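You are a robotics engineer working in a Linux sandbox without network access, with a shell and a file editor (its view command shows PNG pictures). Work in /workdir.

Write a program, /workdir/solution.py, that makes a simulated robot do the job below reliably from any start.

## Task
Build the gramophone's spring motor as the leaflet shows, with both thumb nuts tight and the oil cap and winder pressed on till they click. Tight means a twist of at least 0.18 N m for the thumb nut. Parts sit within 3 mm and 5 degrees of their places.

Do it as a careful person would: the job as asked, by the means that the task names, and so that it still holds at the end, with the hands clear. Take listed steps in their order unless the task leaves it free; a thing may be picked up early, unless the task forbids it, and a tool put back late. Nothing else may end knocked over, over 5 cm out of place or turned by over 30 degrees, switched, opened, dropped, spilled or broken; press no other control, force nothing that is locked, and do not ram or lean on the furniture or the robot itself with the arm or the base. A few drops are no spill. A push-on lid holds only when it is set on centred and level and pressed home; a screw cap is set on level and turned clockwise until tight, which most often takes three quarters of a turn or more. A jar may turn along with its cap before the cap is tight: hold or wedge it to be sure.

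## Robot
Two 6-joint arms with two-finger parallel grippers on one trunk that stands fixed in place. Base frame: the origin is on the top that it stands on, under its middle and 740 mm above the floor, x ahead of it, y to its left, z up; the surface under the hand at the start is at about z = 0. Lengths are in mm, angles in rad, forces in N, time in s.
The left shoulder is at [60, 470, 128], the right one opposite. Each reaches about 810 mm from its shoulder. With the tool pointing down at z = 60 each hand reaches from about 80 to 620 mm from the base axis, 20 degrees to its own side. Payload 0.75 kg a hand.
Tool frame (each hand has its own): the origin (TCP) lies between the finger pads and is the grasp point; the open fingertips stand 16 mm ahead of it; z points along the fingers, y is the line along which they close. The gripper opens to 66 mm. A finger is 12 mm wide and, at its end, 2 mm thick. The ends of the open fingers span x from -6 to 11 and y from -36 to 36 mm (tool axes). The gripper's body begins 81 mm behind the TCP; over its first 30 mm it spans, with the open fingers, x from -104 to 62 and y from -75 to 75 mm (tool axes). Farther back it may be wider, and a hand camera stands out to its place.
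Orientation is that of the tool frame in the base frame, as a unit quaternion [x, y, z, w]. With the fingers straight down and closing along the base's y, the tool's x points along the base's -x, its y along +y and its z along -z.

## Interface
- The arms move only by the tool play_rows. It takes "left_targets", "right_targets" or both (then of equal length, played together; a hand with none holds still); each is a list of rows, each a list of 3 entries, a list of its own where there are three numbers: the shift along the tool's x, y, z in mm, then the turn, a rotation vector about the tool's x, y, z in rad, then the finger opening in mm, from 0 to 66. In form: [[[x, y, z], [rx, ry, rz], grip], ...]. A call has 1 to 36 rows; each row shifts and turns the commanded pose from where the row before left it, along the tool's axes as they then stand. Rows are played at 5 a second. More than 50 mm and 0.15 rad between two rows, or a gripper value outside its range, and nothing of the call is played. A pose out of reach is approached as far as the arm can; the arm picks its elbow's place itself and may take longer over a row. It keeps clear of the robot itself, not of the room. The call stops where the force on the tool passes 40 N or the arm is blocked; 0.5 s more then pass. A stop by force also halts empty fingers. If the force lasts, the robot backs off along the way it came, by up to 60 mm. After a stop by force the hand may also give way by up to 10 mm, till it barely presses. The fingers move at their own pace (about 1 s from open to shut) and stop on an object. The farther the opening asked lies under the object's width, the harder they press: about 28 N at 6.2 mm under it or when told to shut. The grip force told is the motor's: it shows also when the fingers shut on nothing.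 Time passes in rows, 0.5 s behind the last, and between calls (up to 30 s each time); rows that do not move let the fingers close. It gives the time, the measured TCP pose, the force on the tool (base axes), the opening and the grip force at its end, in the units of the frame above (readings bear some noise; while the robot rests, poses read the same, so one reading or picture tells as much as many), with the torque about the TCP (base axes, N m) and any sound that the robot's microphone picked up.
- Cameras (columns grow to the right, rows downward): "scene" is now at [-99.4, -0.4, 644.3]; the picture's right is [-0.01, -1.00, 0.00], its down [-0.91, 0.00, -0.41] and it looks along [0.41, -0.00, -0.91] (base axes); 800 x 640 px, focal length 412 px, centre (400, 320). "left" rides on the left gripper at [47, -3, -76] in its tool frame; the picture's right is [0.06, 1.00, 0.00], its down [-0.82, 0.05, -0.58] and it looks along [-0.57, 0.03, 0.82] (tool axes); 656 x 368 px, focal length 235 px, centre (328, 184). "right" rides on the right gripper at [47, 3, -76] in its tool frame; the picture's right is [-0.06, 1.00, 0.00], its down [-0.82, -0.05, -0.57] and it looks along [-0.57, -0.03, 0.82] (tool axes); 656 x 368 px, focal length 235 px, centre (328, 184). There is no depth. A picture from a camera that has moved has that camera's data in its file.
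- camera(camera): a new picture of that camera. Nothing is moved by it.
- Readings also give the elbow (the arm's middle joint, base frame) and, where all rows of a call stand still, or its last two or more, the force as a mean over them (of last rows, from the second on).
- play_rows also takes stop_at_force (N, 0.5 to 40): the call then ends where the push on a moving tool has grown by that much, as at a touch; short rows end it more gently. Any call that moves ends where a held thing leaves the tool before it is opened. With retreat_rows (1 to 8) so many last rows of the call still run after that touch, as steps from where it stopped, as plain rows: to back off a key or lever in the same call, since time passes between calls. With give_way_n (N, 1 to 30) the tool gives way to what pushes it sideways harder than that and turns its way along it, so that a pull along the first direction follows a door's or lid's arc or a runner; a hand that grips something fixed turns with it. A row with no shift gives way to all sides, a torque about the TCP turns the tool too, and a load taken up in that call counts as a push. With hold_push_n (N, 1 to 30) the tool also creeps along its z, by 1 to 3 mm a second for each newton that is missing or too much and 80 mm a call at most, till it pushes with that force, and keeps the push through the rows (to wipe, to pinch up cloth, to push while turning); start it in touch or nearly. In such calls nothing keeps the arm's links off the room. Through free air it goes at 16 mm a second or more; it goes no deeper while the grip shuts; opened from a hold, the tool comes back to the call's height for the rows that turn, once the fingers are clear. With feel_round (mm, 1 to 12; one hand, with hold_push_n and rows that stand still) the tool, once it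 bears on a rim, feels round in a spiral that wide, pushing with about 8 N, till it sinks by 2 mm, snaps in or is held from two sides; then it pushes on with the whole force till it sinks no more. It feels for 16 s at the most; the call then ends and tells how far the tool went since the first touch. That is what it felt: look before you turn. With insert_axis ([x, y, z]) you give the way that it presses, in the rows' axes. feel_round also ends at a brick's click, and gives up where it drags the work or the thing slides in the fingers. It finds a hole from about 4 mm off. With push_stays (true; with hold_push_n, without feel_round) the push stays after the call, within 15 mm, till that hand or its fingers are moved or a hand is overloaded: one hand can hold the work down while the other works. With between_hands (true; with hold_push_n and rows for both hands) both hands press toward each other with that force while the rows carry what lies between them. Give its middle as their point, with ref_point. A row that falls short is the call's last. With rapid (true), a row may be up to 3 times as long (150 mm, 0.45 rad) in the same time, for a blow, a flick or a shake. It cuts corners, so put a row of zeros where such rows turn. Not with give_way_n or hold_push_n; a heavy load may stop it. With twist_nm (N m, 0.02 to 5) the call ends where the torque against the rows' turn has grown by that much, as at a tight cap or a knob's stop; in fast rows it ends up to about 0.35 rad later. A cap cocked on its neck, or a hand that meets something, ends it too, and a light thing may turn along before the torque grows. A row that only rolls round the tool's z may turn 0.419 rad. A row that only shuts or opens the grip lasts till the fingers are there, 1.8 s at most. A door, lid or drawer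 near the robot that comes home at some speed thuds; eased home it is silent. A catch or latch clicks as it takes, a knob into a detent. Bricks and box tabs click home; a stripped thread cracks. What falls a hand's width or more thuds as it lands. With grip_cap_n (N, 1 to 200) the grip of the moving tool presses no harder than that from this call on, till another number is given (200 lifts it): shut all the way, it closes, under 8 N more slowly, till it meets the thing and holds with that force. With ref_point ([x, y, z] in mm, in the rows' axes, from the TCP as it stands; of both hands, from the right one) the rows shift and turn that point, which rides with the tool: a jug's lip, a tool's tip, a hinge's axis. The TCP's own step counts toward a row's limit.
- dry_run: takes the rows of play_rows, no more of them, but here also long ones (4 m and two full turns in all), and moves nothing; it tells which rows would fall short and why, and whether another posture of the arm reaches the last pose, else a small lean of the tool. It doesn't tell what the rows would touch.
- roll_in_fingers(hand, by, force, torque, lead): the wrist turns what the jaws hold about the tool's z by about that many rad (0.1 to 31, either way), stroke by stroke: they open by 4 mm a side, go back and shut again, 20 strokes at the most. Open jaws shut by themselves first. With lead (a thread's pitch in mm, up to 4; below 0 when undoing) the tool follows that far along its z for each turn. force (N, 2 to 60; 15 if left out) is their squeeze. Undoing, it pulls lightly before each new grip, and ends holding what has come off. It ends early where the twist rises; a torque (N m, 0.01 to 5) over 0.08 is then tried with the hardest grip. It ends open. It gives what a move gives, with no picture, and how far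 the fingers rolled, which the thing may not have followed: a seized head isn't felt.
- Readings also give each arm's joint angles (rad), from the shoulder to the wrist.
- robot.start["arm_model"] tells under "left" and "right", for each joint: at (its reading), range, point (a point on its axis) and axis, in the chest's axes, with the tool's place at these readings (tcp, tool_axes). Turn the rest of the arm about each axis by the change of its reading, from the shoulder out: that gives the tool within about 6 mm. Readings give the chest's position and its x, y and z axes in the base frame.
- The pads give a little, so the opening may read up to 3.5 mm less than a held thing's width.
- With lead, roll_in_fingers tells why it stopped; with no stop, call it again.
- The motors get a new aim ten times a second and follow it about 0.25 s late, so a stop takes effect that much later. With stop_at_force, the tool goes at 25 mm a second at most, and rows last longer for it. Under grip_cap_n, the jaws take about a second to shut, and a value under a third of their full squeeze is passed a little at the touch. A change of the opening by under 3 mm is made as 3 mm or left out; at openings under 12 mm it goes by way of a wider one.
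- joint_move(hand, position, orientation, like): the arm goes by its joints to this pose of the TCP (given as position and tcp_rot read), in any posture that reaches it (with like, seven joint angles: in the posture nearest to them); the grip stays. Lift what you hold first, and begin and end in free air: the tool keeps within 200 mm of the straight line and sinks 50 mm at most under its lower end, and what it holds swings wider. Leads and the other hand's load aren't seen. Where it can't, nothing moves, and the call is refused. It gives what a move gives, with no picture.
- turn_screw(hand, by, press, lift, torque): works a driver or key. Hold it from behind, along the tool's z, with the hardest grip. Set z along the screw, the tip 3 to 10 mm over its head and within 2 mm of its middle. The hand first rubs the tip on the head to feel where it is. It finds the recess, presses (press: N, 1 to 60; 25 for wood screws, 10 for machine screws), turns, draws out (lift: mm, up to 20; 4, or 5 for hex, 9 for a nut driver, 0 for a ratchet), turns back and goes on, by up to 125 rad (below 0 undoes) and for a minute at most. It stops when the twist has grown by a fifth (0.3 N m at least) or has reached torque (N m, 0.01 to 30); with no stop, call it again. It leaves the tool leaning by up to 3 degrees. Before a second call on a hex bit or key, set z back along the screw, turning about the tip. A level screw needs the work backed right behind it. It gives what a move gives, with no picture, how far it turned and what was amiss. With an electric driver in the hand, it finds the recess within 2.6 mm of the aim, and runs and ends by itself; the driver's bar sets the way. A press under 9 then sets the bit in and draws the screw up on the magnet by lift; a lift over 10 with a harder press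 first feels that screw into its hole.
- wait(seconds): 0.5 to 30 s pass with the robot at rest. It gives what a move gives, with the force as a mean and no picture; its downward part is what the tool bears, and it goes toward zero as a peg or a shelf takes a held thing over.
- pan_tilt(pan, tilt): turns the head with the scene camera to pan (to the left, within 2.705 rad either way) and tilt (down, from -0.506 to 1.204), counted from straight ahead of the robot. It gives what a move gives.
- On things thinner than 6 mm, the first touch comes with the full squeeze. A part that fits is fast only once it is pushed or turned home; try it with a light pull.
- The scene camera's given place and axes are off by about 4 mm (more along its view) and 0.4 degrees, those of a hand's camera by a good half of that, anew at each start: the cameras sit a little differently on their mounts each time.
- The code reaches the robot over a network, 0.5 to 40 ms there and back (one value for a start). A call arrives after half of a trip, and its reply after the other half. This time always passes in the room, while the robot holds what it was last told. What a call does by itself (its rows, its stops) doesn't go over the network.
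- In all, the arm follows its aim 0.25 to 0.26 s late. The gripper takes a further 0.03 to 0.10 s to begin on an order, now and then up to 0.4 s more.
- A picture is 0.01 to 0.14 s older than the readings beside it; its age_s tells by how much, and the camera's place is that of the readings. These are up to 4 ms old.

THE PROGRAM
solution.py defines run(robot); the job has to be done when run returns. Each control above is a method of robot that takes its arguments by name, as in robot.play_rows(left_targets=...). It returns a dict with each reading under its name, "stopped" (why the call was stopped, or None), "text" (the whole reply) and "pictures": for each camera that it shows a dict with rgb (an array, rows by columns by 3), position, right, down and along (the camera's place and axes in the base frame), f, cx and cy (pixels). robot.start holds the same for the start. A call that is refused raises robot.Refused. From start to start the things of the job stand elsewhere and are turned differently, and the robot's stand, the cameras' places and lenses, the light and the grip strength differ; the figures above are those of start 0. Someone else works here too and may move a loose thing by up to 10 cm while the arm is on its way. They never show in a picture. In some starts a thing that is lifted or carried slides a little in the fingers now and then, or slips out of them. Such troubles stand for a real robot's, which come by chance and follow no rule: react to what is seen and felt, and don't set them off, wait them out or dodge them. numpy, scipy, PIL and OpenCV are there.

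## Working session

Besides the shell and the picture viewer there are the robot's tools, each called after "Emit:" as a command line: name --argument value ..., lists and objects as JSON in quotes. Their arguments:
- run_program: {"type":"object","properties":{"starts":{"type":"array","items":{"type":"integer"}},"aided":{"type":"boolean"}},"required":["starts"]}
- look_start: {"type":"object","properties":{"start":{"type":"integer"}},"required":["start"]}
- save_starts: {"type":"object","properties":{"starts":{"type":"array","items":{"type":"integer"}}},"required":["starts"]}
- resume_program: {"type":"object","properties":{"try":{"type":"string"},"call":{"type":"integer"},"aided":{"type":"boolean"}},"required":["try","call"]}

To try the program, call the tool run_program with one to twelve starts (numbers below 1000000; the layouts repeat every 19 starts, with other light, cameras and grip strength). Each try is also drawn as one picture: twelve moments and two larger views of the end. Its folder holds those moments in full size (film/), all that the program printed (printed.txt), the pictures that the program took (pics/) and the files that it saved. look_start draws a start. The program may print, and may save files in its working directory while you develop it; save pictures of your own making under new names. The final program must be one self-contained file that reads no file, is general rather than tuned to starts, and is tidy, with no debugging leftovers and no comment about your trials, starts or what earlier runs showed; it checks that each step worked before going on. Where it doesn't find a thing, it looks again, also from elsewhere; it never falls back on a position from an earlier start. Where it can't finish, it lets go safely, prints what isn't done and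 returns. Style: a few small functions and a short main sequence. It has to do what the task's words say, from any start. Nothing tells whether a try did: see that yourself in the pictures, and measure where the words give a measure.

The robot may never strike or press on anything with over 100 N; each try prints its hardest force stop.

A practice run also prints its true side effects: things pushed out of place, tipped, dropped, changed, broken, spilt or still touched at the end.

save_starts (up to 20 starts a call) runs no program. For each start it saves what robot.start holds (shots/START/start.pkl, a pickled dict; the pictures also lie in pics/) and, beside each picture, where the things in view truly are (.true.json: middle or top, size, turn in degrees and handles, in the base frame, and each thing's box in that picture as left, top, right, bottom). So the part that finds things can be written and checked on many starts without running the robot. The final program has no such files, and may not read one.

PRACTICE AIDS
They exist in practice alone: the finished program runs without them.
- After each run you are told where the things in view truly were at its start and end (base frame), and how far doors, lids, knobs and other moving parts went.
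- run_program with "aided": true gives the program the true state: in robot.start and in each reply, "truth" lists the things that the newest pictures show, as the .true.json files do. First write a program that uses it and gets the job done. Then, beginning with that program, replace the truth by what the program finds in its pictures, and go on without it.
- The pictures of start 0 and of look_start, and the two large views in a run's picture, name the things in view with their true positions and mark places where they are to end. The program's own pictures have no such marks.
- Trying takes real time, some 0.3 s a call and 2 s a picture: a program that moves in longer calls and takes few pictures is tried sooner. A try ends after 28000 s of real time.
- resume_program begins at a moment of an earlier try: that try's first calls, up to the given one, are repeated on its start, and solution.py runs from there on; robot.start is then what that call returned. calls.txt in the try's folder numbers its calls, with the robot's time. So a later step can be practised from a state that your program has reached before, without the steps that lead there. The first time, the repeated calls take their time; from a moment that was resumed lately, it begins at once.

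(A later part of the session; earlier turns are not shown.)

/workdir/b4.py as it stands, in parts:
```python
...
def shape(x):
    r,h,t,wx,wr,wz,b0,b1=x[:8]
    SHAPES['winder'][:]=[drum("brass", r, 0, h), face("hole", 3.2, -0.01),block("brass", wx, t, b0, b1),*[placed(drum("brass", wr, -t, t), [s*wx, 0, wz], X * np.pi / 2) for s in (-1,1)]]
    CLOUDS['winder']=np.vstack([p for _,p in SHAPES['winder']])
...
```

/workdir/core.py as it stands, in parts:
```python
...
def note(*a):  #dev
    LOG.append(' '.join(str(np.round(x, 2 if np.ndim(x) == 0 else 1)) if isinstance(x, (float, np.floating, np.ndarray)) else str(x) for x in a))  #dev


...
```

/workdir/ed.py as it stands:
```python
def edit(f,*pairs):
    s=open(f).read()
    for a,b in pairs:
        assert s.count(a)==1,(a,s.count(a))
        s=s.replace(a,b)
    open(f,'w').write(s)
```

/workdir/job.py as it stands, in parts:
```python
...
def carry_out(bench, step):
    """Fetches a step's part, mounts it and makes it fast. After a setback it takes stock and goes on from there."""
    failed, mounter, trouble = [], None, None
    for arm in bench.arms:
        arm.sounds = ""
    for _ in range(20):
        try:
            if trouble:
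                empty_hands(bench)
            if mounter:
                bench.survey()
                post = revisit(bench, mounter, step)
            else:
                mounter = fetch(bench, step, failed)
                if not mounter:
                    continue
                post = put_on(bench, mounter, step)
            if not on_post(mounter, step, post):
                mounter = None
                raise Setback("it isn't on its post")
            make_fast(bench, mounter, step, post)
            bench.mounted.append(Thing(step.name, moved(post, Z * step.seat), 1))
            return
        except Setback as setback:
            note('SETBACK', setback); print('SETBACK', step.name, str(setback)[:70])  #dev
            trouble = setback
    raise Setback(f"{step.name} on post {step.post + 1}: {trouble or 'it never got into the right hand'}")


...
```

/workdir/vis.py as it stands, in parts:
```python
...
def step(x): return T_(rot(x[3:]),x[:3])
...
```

View /workdir/runs/036_start136/film.png

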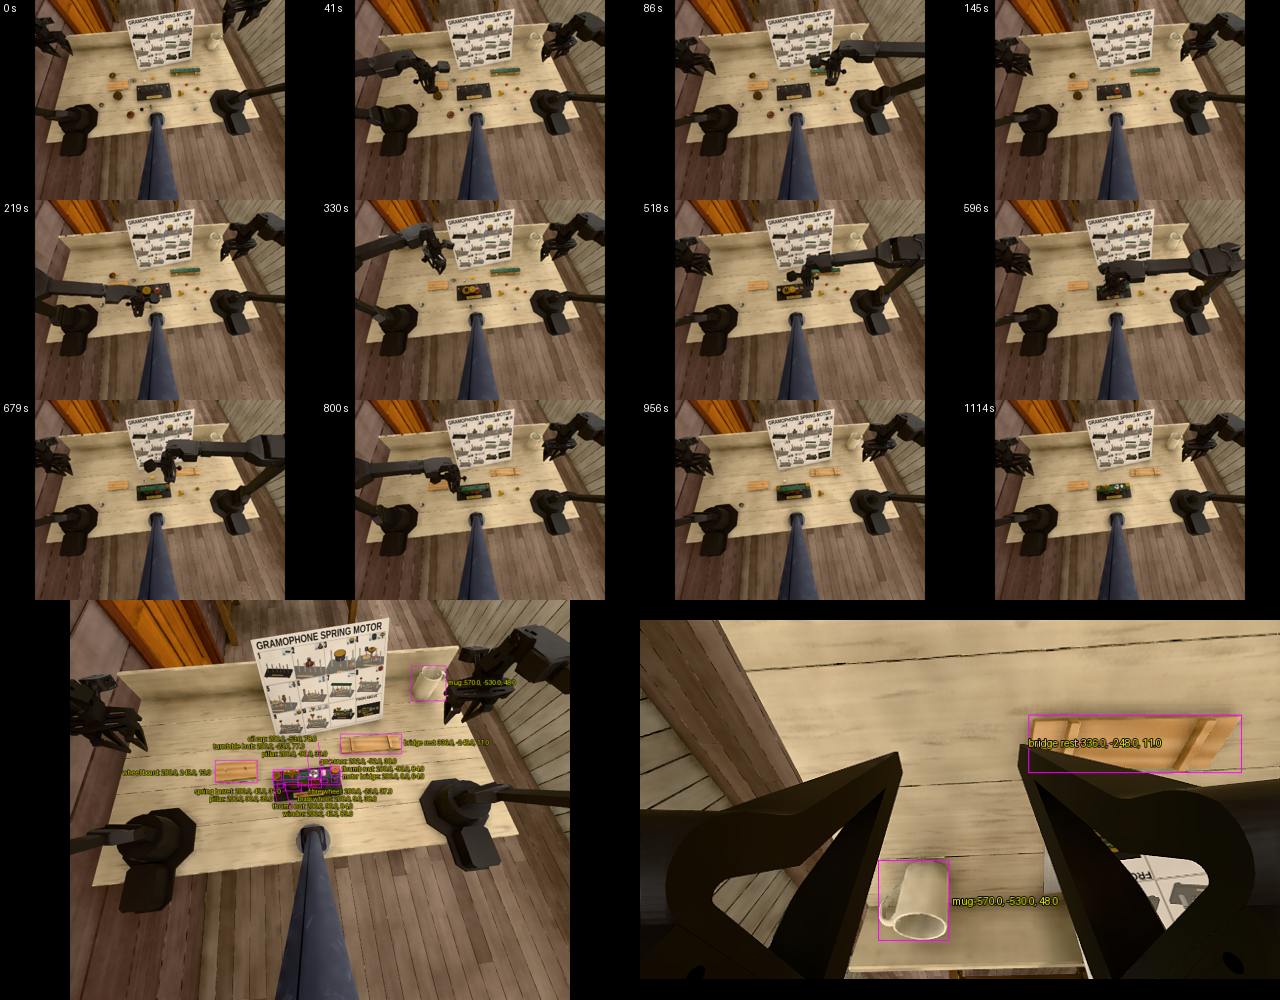

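```bash
cd /workdir; ls runs/036_start136/film; ls runs/036_start136/pics | tail -5; cat runs/036_start136/printed.txt
```

```text
00_0s.png
01_41s.png
02_86s.png
03_145s.png
04_219s.png
05_330s.png
06_518s.png
07_596s.png
08_679s.png
09_800s.png
10_956s.png
11_1114s.png
931_left.png
944_left.json
944_left.png
952_left.json
952_left.png
The spring motor is built.
```

```bash
cd /workdir && python3 - <<'E'
import glob,cv2,numpy as np
tiles=[]
for s in range(125,137):
    f=sorted(glob.glob(f'runs/036_start{s}/film/11_*'))[0]
    im=cv2.imread(f); h,w=im.shape[:2]
    c=im[int(h*.28):int(h*.66),int(w*.16):int(w*.84)]
    c=cv2.resize(c,(500,int(500*c.shape[0]/c.shape[1])),interpolation=cv2.INTER_AREA)
    cv2.putText(c,str(s),(4,16),0,.55,(0,0,255),2); tiles.append(c)
cv2.imwrite('w/m.png',np.vstack([np.hstack(tiles[i:i+3]) for i in range(0,12,3)]))
print(h,w)
E
```

```text
400 640
```

View /workdir/w/m.png

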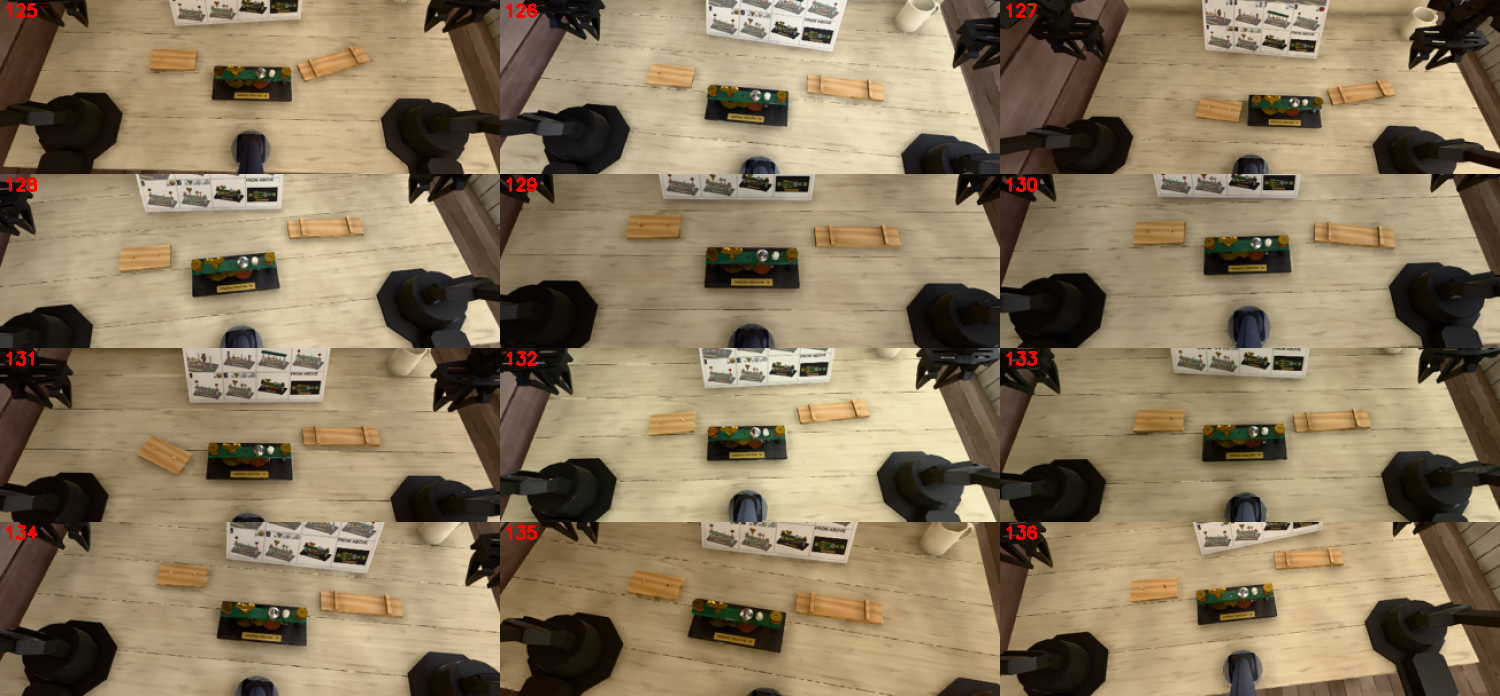

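```bash
cd /workdir && cat build.py && head -30 solution.py && cat room.py
```

```text
import re,sys
HEAD='''"""Builds the gramophone's spring motor.

Both arms and all three cameras are first calibrated on the motor bed. Then each part is found by matching its shape
to the pictures, taken (a lying one is stood up by passing it from hand to hand), threaded onto its post, checked there
by the hand's camera and, where the leaflet asks for it, screwed tight or pressed home.
"""
'''
out=[]
for m in ('core','parts','calib','room','job'):
    L=[l for l in open(m+'.py').read().split('\n') if not l.rstrip().endswith('#dev') and not re.match(r'from (core|parts|calib|room) import',l)]
    out.append('\n'.join(L).strip('\n'))
s=HEAD+'\n\n\n'.join(out)+'\n'
s=re.sub(r'\n{4,}','\n\n\n',s)
assert 'note(' not in s and '#dev' not in s and 'PICS' not in s and 'truth' not in s
compile(s,'solution.py','exec')
open(sys.argv[1] if len(sys.argv)>1 else 'solution.py','w').write(s)
print(len(s.split('\n')),'lines; longest',max(map(len,s.split('\n'))))
"""Builds the gramophone's spring motor.

Both arms and all three cameras are first calibrated on the motor bed. Then each part is found by matching its shape
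to the pictures, taken (a lying one is stood up by passing it from hand to hand), threaded onto its post, checked there
by the hand's camera and, where the leaflet asks for it, screwed tight or pressed home.
"""
from collections import namedtuple

import cv2
import numpy as np
from scipy.optimize import linear_sum_assignment
from scipy.spatial.transform import Rotation

inv = np.linalg.inv
norm = np.linalg.norm
X, Y, Z = np.eye(3)


class Setback(Exception):
    """A step didn't go as planned."""


# ---------------------------------------------------------------- geometry

def pose(position=(0, 0, 0), turn=(0, 0, 0)):
    """A 4x4 pose from a position and a rotation vector."""
    T = np.eye(4)
    T[:3, :3] = cv2.Rodrigues(np.array(turn, float))[0]
    T[:3, 3] = position
    return T
from parts import *

# ---------------------------------------------------------------- the table top

CELL = 3.0
GRID = np.stack(np.meshgrid(np.arange(-150, 760, CELL), np.arange(-660, 660, CELL), [0], indexing="ij"), -1)[:, :, 0]
TABLE = (GRID[..., 0] > -50) & (abs(GRID[..., 1]) < 520) & (GRID[..., 0] < np.where(abs(GRID[..., 1] - 60) < 460, 640, 550))
BOARD_TOP, REST_TOP = 12, 22
LEAFLET = np.array([[x, y, 2.1 * x] for x in (0, 130) for y in (-215, 215)])


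def cells(points):
    """The indices of the points' cells in a map of the table."""
    at = np.clip(np.int32((points[..., :2] - GRID[0, 0, :2]) / CELL + 0.5), 0, np.array(GRID.shape[:2]) - 1)
    return at[..., 0], at[..., 1]


def disc(radius):
    return cv2.getStructuringElement(cv2.MORPH_ELLIPSE, (2 * int(radius) + 1,) * 2)


def outline_on_grid(points):
    return cv2.convexHull(np.stack(cells(points)[::-1], -1))


def footprint(points):
    return cv2.fillConvexPoly(np.zeros(GRID.shape[:2], np.uint8), outline_on_grid(points), 1) > 0


def from_above(view, image, z=0):
    return view.sample(np.float32(image), view.pixels(GRID + Z * z))


def patches(mask, least_area):
    """The patches of a map once its gaps are closed and its thin streaks gone, the largest first."""
    mask = cv2.morphologyEx(cv2.morphologyEx(np.uint8(mask), cv2.MORPH_CLOSE, disc(2)), cv2.MORPH_OPEN, disc(2))
    _, labels, stats, _ = cv2.connectedComponentsWithStats(mask)
    areas = stats[1:, cv2.CC_STAT_AREA] * CELL ** 2
    return [labels == i + 1 for i in np.argsort(-areas) if areas[i] > least_area]


def base_plate(arm, z):
    """The corners of the octagon that an arm stands on, from its front round its inner side."""
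    angles = arm.sign * np.radians(22.5 - 45 * np.arange(8))
    return 108.2 * np.c_[np.cos(angles), np.sin(angles), 0 * angles] + [*arm.shoulder[:2], z]


def robot_feet(arms):
    """The solids of the camera's pole and of the arms' bases."""
    pole = np.vstack([ring(33, 0), ring(33, 120), ring(30, 300) - 90 * X])
    base = drum("dark", 70, 0, 120)[1], block("dark", 65, 66, 0, 60)[1] - 140 * X
    plates = [np.vstack([base_plate(arm, 0), base_plate(arm, 12)]) for arm in arms]
    return [drum("dark", 48, 0, 50)[1], pole] + plates + [piece + arm.shoulder * [1, 1, 0] for arm in arms for piece in base]


def true_camera(view, arms):
    """The scene camera's pose, corrected by the edges of the arms' base plates."""
    edges = np.vstack([line(*base_plate(arm, z)[i:i + 2], -arm.sign, 3.0) for arm in arms for i, z in enumerate((12, 0, 0, 0))])
    T, _, found = fit(view, np.eye(4), lambda eye: edges, [6, 6, 6, 0.002, 0.002, 0.008], (8, 6, 4, 3, 2, 2))
    note('plates', found, twist_of(T) * [1, 1, 1, 57, 57, 57])  #dev
    return inv(T) @ view.camera if found > 0.6 else view.camera


def height_map(solids):
    heights = np.zeros(GRID.shape[:2], np.float32)
    for solid in sorted(solids, key=lambda points: points[:, 2].max()):
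        cv2.fillConvexPoly(heights, outline_on_grid(solid), float(solid[:, 2].max()))
    return heights


def find_leaflet(view):
    """The score and pose of the leaflet's bottom edge: a long straight line with paper behind it and none before."""
    paper = view.maps["paper"] + view.maps["steel"] - view.maps["dark"]
    found = []
    for yaw in np.arange(-0.35, 0.36, 0.015):
        points = apply(pose(turn=Z * yaw), GRID[GRID[:, 0, 0] > 280])
        strips = cv2.blur(view.sample(np.clip(paper, 0, 2), view.pixels(points)), (int(420 / CELL), 1))
        rise = cv2.filter2D(strips, -1, np.r_[[-1 / 14] * 7, [1 / 14] * 7], borderType=cv2.BORDER_REPLICATE)
        _, score, _, (column, row) = cv2.minMaxLoc(rise[:90])
        found.append((score, pose(points[row, column], Z * yaw)))
    return best(found)


def fixtures(feet, leaflet):
    """Heights of the robot's own feet and of the leaflet, which leans back."""
    behind, aside, _ = np.moveaxis(apply(inv(leaflet), GRID) + 6 * X, -1, 0)
    return np.maximum(np.minimum(height_map(feet), 120), np.float32(np.clip(2.1 * behind, 0, 270) * (abs(aside) < 220)))


def table_edge(view, side):
    """How far out the table top reaches on one side; a wall may stand there."""
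    ys = np.arange(500, 800, CELL)
    points = np.stack(np.meshgrid(np.arange(120, 560, 10), side * ys, [0]), -1)[:, :, 0]
    is_table = np.percentile(view.sample(view.maps["table"], view.pixels(points)), 85, axis=1) > 0.4
    return max(550, ys[np.cumsum(is_table - 0.5).argmax()])


def ledges(view, fixed, bed):
    """The level at which a part would stand on each cell: on the table, on wood or on the bed."""
    wood, green = (from_above(view, view.maps[material], BOARD_TOP) > 0.4 for material in ("wood", "green"))
    levels = np.zeros(GRID.shape[:2], np.float32)
    plate = footprint(apply(bed, CLOUDS["motor bed"]))
    for patch in patches((wood | green) & TABLE & (fixed == 0) & ~plate, 3000):
        if (patch & wood).sum() * CELL ** 2 > 1200:
            levels[footprint(cv2.boxPoints(cv2.minAreaRect(np.float32(GRID[patch][:, :2]))))] = BOARD_TOP
    levels[plate] = PLATE_TOP
    return levels


def bed_solids(bed):
    return [apply(bed, LABEL)] + [apply(bed, drum("mirror", 3, PLATE_TOP - top, 0)[1] + [x, y, top]) for x, y, top in POSTS]


def find_bridge(view, fixed, levels):
    """The bridge, from the long green patch that it makes."""
    found = []
    for patch in patches((from_above(view, view.maps["green"], 27) > 0.4) & TABLE & (fixed == 0), 2500)[:2]:
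        centre = GRID[patch].mean(0) + 27 * Z
        yaw = heading(np.linalg.svd(GRID[patch] - centre + 27 * Z, full_matrices=False)[2][0])
        level = {0: 0, BOARD_TOP: REST_TOP}.get(np.median(levels[patch]), PLATE_TOP)
        for turn in (yaw, yaw + np.pi):
            T = locate(view, "motor bridge", view.pixels(centre), 25, level, yaws=[turn])[1]
            found.append(refine(view, "motor bridge", T))
    return [Thing("motor bridge", T, score) for score, T in sorted(found, key=lambda f: -f[0])[:1]]


def level_at(view, levels, spot):
    """The level on which a part at a spot stands; that is the board's only if wood shows around it."""
    around = view.pixels(ring(28, BOARD_TOP) + spot * [1, 1, 0])[None]
    wood, table = (view.sample(np.float32(view.maps[material]), around).sum() for material in ("wood", "table"))
    level = levels[cells(spot)]
    return 0 if level == BOARD_TOP and wood < 0.8 * table else level


def identify(view, pixel, reach, levels, names, doubt=0.1):
    """Each of the named parts as it would best explain the picture near a pixel, the best first."""
    def rated(name, score, T):
        level = apply(T, CLOUDS[name])[:, 2].min()
        afloat = abs(level_at(view, levels, middle(name, T)) - level) > 2
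        return Thing(name, T, score - doubt * sum([afloat, level > BOARD_TOP + 2, upright(T) == (name == "winder")]))

    things = []
    for level in {0, *levels[cells(ground(view, pixel, 15) + ring(25, 0))]}:
        for name in names:
            for tilt in [0] + TILTS.get(name, []):
                things.append(rated(name, *locate(view, name, pixel, reach, level, tilt)))
    things.sort(key=lambda thing: -thing.score)
    things[:4] = [rated(thing.name, *refine_widely(view, thing.name, thing.pose)) for thing in things[:4]]
    return sorted(things, key=lambda thing: -thing.score)


def sightings(view, fixed, levels, solids, names):
    """Every spot that stands out from the table, and isn't one of the known solids, with what it could be."""
    spots, scale = ground(view, pixel_grid(view)), view.f / view.camera[2, 3]
    open_table = (TABLE & (cv2.dilate(fixed, disc(1)) == 0))[cells(spots)]
    open_table &= norm(spots - view.camera[:3, 3], axis=-1) < 2.2 * view.camera[2, 3]
    level = cv2.dilate(levels, disc(4))[cells(ground(view, pixel_grid(view), 10))]
    plain = (level == BOARD_TOP) * view.maps["wood"] + (level == PLATE_TOP) * view.maps["plate"]
    odd = np.float32(view.maps["odd"] * (1 - plain) * open_table)

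    def rule_out(image, points):
        hull = silhouette(view, points)
        cv2.polylines(cv2.fillConvexPoly(image, hull, 0), [hull], True, 0, int(12 * scale) + 1)

    for solid in solids:
        rule_out(odd, solid)
    odd = cv2.morphologyEx(odd, cv2.MORPH_OPEN, disc(0.5 + 3.5 * scale))
    odd = (cv2.GaussianBlur(odd, (0, 0), 3 * scale) + 0.2 * cv2.GaussianBlur(odd, (0, 0), 12 * scale)) * (odd > 0.15)
    found = []
    for _ in range(120):
        _, peak, _, pixel = cv2.minMaxLoc(odd)
        if peak < 0.24:
            break
        cv2.circle(odd, pixel, int(15 * scale), 0, -1)
        found.append(identify(view, np.array(pixel, float), 18, levels, names))
        if found[-1][0].score > 0.45:
            rule_out(odd, apply(found[-1][0].pose, CLOUDS[found[-1][0].name]))
    return sorted(found, key=lambda ranked: -ranked[0].score)


def distance(a, b):
    return norm((middle(a.name, a.pose) - middle(b.name, b.pose))[:2])


def share_out(found, names):
    """Gives each named part the spot that suits it best. Of two sightings of one spot, the earlier counts."""
    spots = []
    for ranked in found:
        if all(distance(ranked[0], kept[0]) > 6 + min(abs(CLOUDS[kept[0].name][:, 0]).max(), 16) for kept in spots):
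            spots.append(ranked)
    choices = [[next(thing for thing in ranked if thing.name == name) for name in names] for ranked in spots]
    gains = [[thing.score - 0.5 * (ranked[0].score - thing.score) for thing in row] for ranked, row in zip(spots, choices)]
    gains = np.maximum(np.reshape(gains, (len(spots), len(names))) - 0.12, 0)
    given = {i: choices[i][j] for i, j in zip(*linear_sum_assignment(-gains)) if gains[i, j] > 0}
    return list(given.values()), [ranked[0] for i, ranked in enumerate(spots) if i not in given and ranked[0].score > 0.35]
```

```bash
cd /workdir && cat parts.py
```

```text
from core import *

# ---------------------------------------------------------------- the parts
# A shape is a list of convex pieces, each a material and a cloud of points.

def ring(radius, z):
    return circle([0, 0, z], radius, 0)[:, :3]


def drum(material, radius, bottom, top, top_radius=None):
    return material, np.vstack([ring(radius, bottom), ring(top_radius or radius, top)])


def block(material, half_x, half_y, bottom, top):
    return material, np.vstack([corners(-half_x, half_x, -half_y, half_y, z) for z in (bottom, top)])


def face(material, radius, z):
    return material, ring(radius, z)


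def bore(height, radius=3.4):
    return [face("hole", radius, -0.01), face("hole", radius, height + 0.02)]


def placed(piece, position, turn=(0, 0, 0)):
    return piece[0], apply(pose(position, turn), piece[1])


def ball(position, radius):
    return "steel", position + radius * np.vstack([ring(np.cos(a), np.sin(a)) for a in np.linspace(-1.3, 1.3, 7)])


POSTS = np.array([[0, 90.5, 90], [0, 45.3, 85], [0, 9, 68], [0, -23.3, 95], [0, -53.5, 79], [0, -90.5, 90]])

SHAPES = {
    "fibre wheel": [drum("mirror", 5.5, 0, 5), drum("red", 22.8, 5, 11), drum("mirror", 5.5, 11, 25),
                    drum("mirror", 8.6, 25, 38), face("steel", 8.4, 38.01), *bore(38, 3.1)],
    "spring barrel": [drum("dark", 23.7, 0, 19), drum("brass", 27.8, 19, 25), *bore(25, 3.1)],
    "ratchet": [drum("dark", 10.5, 0, 15), face("dark", 10.4, 15.01), *bore(15, 3.1)],
    "brass wheel": [drum("mirror", 6, 0, 17), drum("mirror", 8.6, 17, 27), drum("brass", 22.8, 27, 32),
                    drum("brass", 7.5, 32, 40.5), *bore(40.5)],
    "governor": [drum("mirror", 6.7, 0, 13), drum("mirror", 4.8, 13, 31), drum("brass", 8.5, 31, 40.5), *bore(40.5),
                 *[ball([11.5 * np.cos(a), 11.5 * np.sin(a), 22], 4.5) for a in np.radians([90, 210, 330])]],
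    "pillar": [drum("mirror", 9, 0, 42), face("steel", 8.8, 42.01), *bore(42)],
    "rubber cushion": [drum("red", 9.8, 0, 9), *bore(9)],
    "thumb nut": [drum("brass", 12.7, 0, 13), *bore(13, 3.1)],
    "turntable hub": [drum("mirror", 15, 0, 9), drum("steel", 15, 9, 11.5, 7.5), drum("mirror", 7.5, 11.5, 17, 6.5), *bore(17)],
    "oil cap": [drum("cream", 8, 0, 14), drum("white", 8, 14, 17, 5.5), face("hole", 3.1, -0.01)],
    "winder": [drum("brass", 9, 0, 18), face("hole", 3.2, -0.01), block("brass", 13, 2.2, 18.3, 33.5),
               *[placed(drum("brass", 10.2, -2.2, 2.2), [x, 0, 28.8], X * np.pi / 2) for x in (-13.2, 13.2)]],
    "motor bridge": [block("green", 105, 14, 0, 9), *[placed(face("hole", 3.7, 9.02), [y, 0, 0]) for y in POSTS[:, 1]]],
    "motor bed": [block("dark", 55, 115, 8, PLATE_TOP), ("brass", LABEL)],
}
CLOUDS = {name: np.vstack([points for _, points in shape]) for name, shape in SHAPES.items()}
HEIGHTS = {name: points[:, 2].max() for name, points in CLOUDS.items()}
SMALL_PARTS = [name for name, points in CLOUDS.items() if np.ptp(points) < 100]
Thing = namedtuple("Thing", "name pose score")

# How each part may lie when it doesn't stand: the tilt of its axis in degrees.
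TILTS = {"governor": [90], "brass wheel": [61, 180], "fibre wheel": [116], "winder": [108], "pillar": [90]}

# The headings to try for standing parts that aren't round.
UPRIGHT_YAWS = {"governor": (0, 0.7, 1.4), "winder": np.arange(0, 3, 0.52), "motor bed": (-0.3, 0, 0.3)}


def upright(T):
    return T[2, 2] > 0.95


def has_heading(name, T):
    """Whether a turn about the upright makes a difference to a part at pose T."""
    return name in ("winder", "motor bridge") or abs(T[2, 2]) < 0.95


def middle(name, T):
    return apply(T, Z * HEIGHTS[name] / 2)


def resting(name, spot, tilt, yaw):
    """The pose of a part that rests on the table or a ledge with its middle over a spot."""
    T = pose(turn=Z * yaw) @ pose(turn=X * np.radians(tilt))
    T[:3, 3] = spot - np.r_[middle(name, T)[:2], apply(T, CLOUDS[name])[:, 2].min() if tilt else 0]
    return T


# ---------------------------------------------------------------- finding parts

# How telling each material is, and the ranges of its log brightness, redness and blueness against the table top.
MATERIALS = {
    "table": (0, [[-0.5, -0.05, -0.1], [0.2, 0.05, 0.06]]),
    "wood": (0, [[-0.9, 0.09, -0.45], [0.12, 0.32, -0.08]]),
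    "plate": (0, [[-9, -0.6, -0.35], [-0.5, 0.3, 9]]),
    "brass": (1, [[-2.2, -0.02, -9], [0.6, 0.28, -0.38]], [[0.05, -0.02, -9], [0.9, 0.14, -0.12]]),
    "red": (1, [[-9, 0.35, -9], [0, 9, 9]]),
    "green": (1, [[-9, -9, -9], [0, -0.25, 9]]),
    "dark": (1, [[-9, -0.4, -0.2], [-0.9, 0.2, 9]]),
    "hole": (0.7, [[-9, -9, -9], [-1.1, 9, 9]]),
    "steel": (1, [[-1.7, -0.3, 0.08], [9, 0.15, 9]]),
    "mirror": (0.5, [[-1.8, -0.2, -0.5], [-0.33, 0.5, 9]], [[-1.8, -0.2, 0.1], [9, 0.1, 9]]),
    "paper": (1, [[-0.7, -0.2, 0.03], [9, 0.05, 9]]),
    "white": (1, [[0.13, -0.08, -0.02], [9, 0.04, 0.11]]),
    "cream": (0.5, [[-0.5, -0.1, 0.03], [0.4, 0.04, 0.13]]),
}


def ground(view, pixels, z=0):
    """Where the rays of pixels meet the level z."""
    rays = np.concatenate([(pixels - view.centre) / view.f, np.ones_like(pixels[..., :1])], -1) @ view.camera[:3, :3].T
    return view.camera[:3, 3] + rays * (z - view.camera[2, 3]) / np.minimum(rays[..., 2:], -1e-3)


def edge_field(layers):
    """Cosine and sine of twice the edges' angle, and the edges' strength."""
    gx, gy = (np.array([cv2.Sobel(layer, -1, *d, scale=1 / 8) for layer in layers]) for d in ((1, 0), (0, 1)))
    power = (gx ** 2 + gy ** 2).sum(0) + 1e-9
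    return (gx ** 2 - gy ** 2).sum(0) / power, (2 * gx * gy).sum(0) / power, np.sqrt(power)


def likeness(tones, material):
    insides = [np.minimum(tones - low, high - tones) for low, high in np.float32(MATERIALS[material][1:])]
    return np.max([np.clip(inside / np.float32([0.25, 0.05, 0.07]) + 0.5, 0, 1).prod(-1) for inside in insides], 0)


def pixel_grid(view):
    return np.indices(view.free.shape)[::-1].transpose(1, 2, 0).astype(float)


def tones_of(view):
    """Log brightness, redness and blueness of each pixel against the table top around it."""
    tones = np.log(view.smooth + 8) @ np.float32([[1 / 3, 1, 0], [1 / 3, -1, -1], [1 / 3, 0, 1]])
    spots = ground(view, pixel_grid(view))
    samples = tones[(view.free > 0) & (abs(spots[..., 0] - 170) < 230) & (abs(spots[..., 1]) < 600)][::13]
    if len(samples) > 100:
        table = np.median(samples[samples[:, 0] >= np.median(samples[:, 0])], 0)
        for _ in range(5):
            table = np.average(samples, 0, 1e-9 + np.exp(-0.5 * (((samples - table) / [0.2, 0.05, 0.08]) ** 2).sum(1)))
        tones = tones - np.float32(table)
    tones = tones @ np.float32([[1, 0.1, -0.27], [0, 1, 0], [0, 0, 1]])
    plain = likeness(tones, "table") * view.free
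    return tones - cv2.blur(tones * plain[..., None], (61, 61)) / (cv2.blur(plain, (61, 61))[..., None] + 0.05)


def evidence(view):
    """For each pixel: how much it looks like each material, how unlike the table, and the edge through it."""
    tones = tones_of(view)
    maps = {material: likeness(tones, material) * view.free for material in MATERIALS}
    cosine, sine, strength = edge_field(np.log(view.smooth + 8).transpose(2, 0, 1))
    weight = strength / (strength + 0.08) * view.free
    unshadowed = tones - np.clip(tones, np.float32([-0.7, 0, -0.04]), np.float32([0.1, 0.03, 0]))
    odd = np.minimum(norm(unshadowed / np.float32([0.4, 0.22, 0.13]), axis=-1), 1) * view.free
    return dict(maps, cosine=cosine * weight, sine=sine * weight, odd=odd)


def draw(view, shape, T, margin, fine=3):
    """How much of each pixel of a window every piece covers, and the window's corner."""
    pixels = [view.pixels(apply(T, points)) for _, points in shape]
    corner = np.floor(np.vstack(pixels).min(0)).astype(int) - margin
    size = np.minimum(np.ceil(np.vstack(pixels).max(0)).astype(int) + margin + 1 - corner, 700)
    level = apply(inv(T), view.camera[:3, 3])[2]
    labels = np.zeros(size[::-1] * fine, np.uint8)
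    for i in np.argsort([-abs(points[:, 2].mean() - level) for _, points in shape]):
        hull = cv2.convexHull(np.int32(((pixels[i] - corner + 0.5) * fine - 0.5) * 8))
        cv2.fillConvexPoly(labels, hull, int(i) + 1, shift=3)
    return [cv2.resize(np.float32(labels == i), size, interpolation=cv2.INTER_AREA) for i in range(len(shape) + 1)], corner


def window(image, corner, size):
    return cv2.warpAffine(image, np.float32([[1, 0, -corner[0]], [0, 1, -corner[1]]]), tuple(size), flags=cv2.INTER_NEAREST)


def templates(view, name, T, scale):
    """What a part at pose T adds to each map of evidence, and the corner of the window for it."""
    band = int(np.ceil(1 + 2.5 * scale))
    layers, corner = draw(view, SHAPES[name], T, band + 1)
    edged = layers[:-3] if name == "winder" else layers  # the three pieces of its wings are one seamless plate
    cosine, sine, strength = edge_field([cv2.GaussianBlur(layer, (0, 0), 0.7) for layer in edged])
    out, total = {}, 1e-9
    for material in {m for m, _ in SHAPES[name]}:
        inside = sum(layer for layer, (m, _) in zip(layers[1:], SHAPES[name]) if m == material)
        around = cv2.dilate(inside, cv2.getStructuringElement(cv2.MORPH_ELLIPSE, (2 * band + 1,) * 2)) - inside
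        weight = MATERIALS[material][0] * inside.sum() ** 0.4
        out[material] = weight * (inside / (inside.sum() + 1e-6) - around / (around.sum() + 1e-6))
        total += weight
    out = {material: 0.5 * template / total for material, template in out.items()}
    strength *= 0.7 / strength.sum()
    return dict(out, cosine=cosine * strength, sine=sine * strength), corner


def match(view, name, T, reach):
    """Shifts a part level, by up to reach mm, to where it best explains the picture. Gives its score and pose."""
    if view.maps is None:
        view.maps = evidence(view)
    centre = middle(name, T)
    depth = apply(inv(view.camera), centre)[2]
    if depth < 40 or norm(view.pixels(centre) - view.centre) > 500:
        return 0.0, T
    expected, corner = templates(view, name, T, view.f / depth)
    r = int(np.ceil(reach * view.f / depth))
    scores = sum(cv2.matchTemplate(window(view.maps[key], corner - r, np.array(template.shape[::-1]) + 2 * r),
                                   np.float32(template), cv2.TM_CCORR) for key, template in expected.items())
    _, score, _, peak = cv2.minMaxLoc(cv2.resize(scores, None, fx=5, fy=5, interpolation=cv2.INTER_CUBIC))
    return score, moved(T, ground(view, view.pixels(centre) + (np.array(peak) - 2) / 5 - r, centre[2]) - centre)


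def turned(name, T, angle):
    centre = pose(middle(name, T))
    return centre @ pose(turn=Z * angle) @ inv(centre) @ T


def best(matches):
    return max(matches, key=lambda m: m[0])


def refine(view, name, T):
    """A finer match that also turns the part about the upright, where that makes a difference."""
    score, T = match(view, name, T, 3)
    if name in UPRIGHT_YAWS or has_heading(name, T):
        for angle in 0.2 / 2 ** (np.arange(4) if name in SMALL_PARTS else np.arange(1, 7)):
            score, T = best([(score, T)] + [match(view, name, turned(name, T, a), 2) for a in (angle, -angle)])
    return score, T


def refine_widely(view, name, T):
    """As refine, but a lying winder, whose three lobes look much alike, is tried all three ways round."""
    turns = (0, 2.09, -2.09) if name == "winder" and not upright(T) else (0,)
    return best(refine(view, name, match(view, name, turned(name, T, a), 6)[1] if a else T) for a in turns)


def bridge_outline(eye):
    return np.vstack([line(a, b, 0, 4.0) for a, b in sides(corners(-105, 105, -14, 14, 9))]
                     + [circle([y, 0, 9], 3.7, 0) for y in POSTS[:, 1]])


def relocate(view, name, T, reach):
    """The score and pose of a part that a close picture shows within reach of pose T."""
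    if name != "motor bridge":
        return refine(view, name, match(view, name, T, reach)[1])
    start = slide(view, T, bridge_outline, 2 * reach)
    T, _, found = fit(view, T, bridge_outline, [reach, reach, 2, 0.005, 0.02, 0.05], start=start)
    return 2 * found - 1.2, T


def locate(view, name, pixel, reach, level=0, tilt=0, yaws=None):
    """The best score and pose that a part gets near a pixel, resting on a level with a given tilt."""
    rise = Z * middle(name, resting(name, np.zeros(3), tilt, 0))[2]
    spot = ground(view, pixel, level + rise[2]) - rise
    yaws = yaws or (np.arange(0, 6.2, 0.52) if tilt % 180 else UPRIGHT_YAWS.get(name, [0]))
    return best(match(view, name, resting(name, spot, tilt, yaw), reach) for yaw in yaws)


def silhouette(view, points):
    return cv2.convexHull(np.int32(np.clip(view.pixels(points), -3000, 3000).round()))


def find_bed(view):
    """The score and pose of the motor bed, sought widely before the robot."""
    T = locate(view, "motor bed", view.pixels(200 * X), 200)[1]
    return refine(view, "motor bed", match(view, "motor bed", T, 15)[1])
```

```bash
cd /workdir && python3 - <<'E'
from ed import edit
edit('job.py',
('''            note('SETBACK', setback); print('SETBACK', step.name, str(setback)[:70])  #dev
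''','''            note('SETBACK', setback)  #dev
            print(f"Setback with the {step.name}: {setback}")
'''))
E
python3 build.py && cp solution.py final_v3.py
```

```text
1825 lines; longest 132
```

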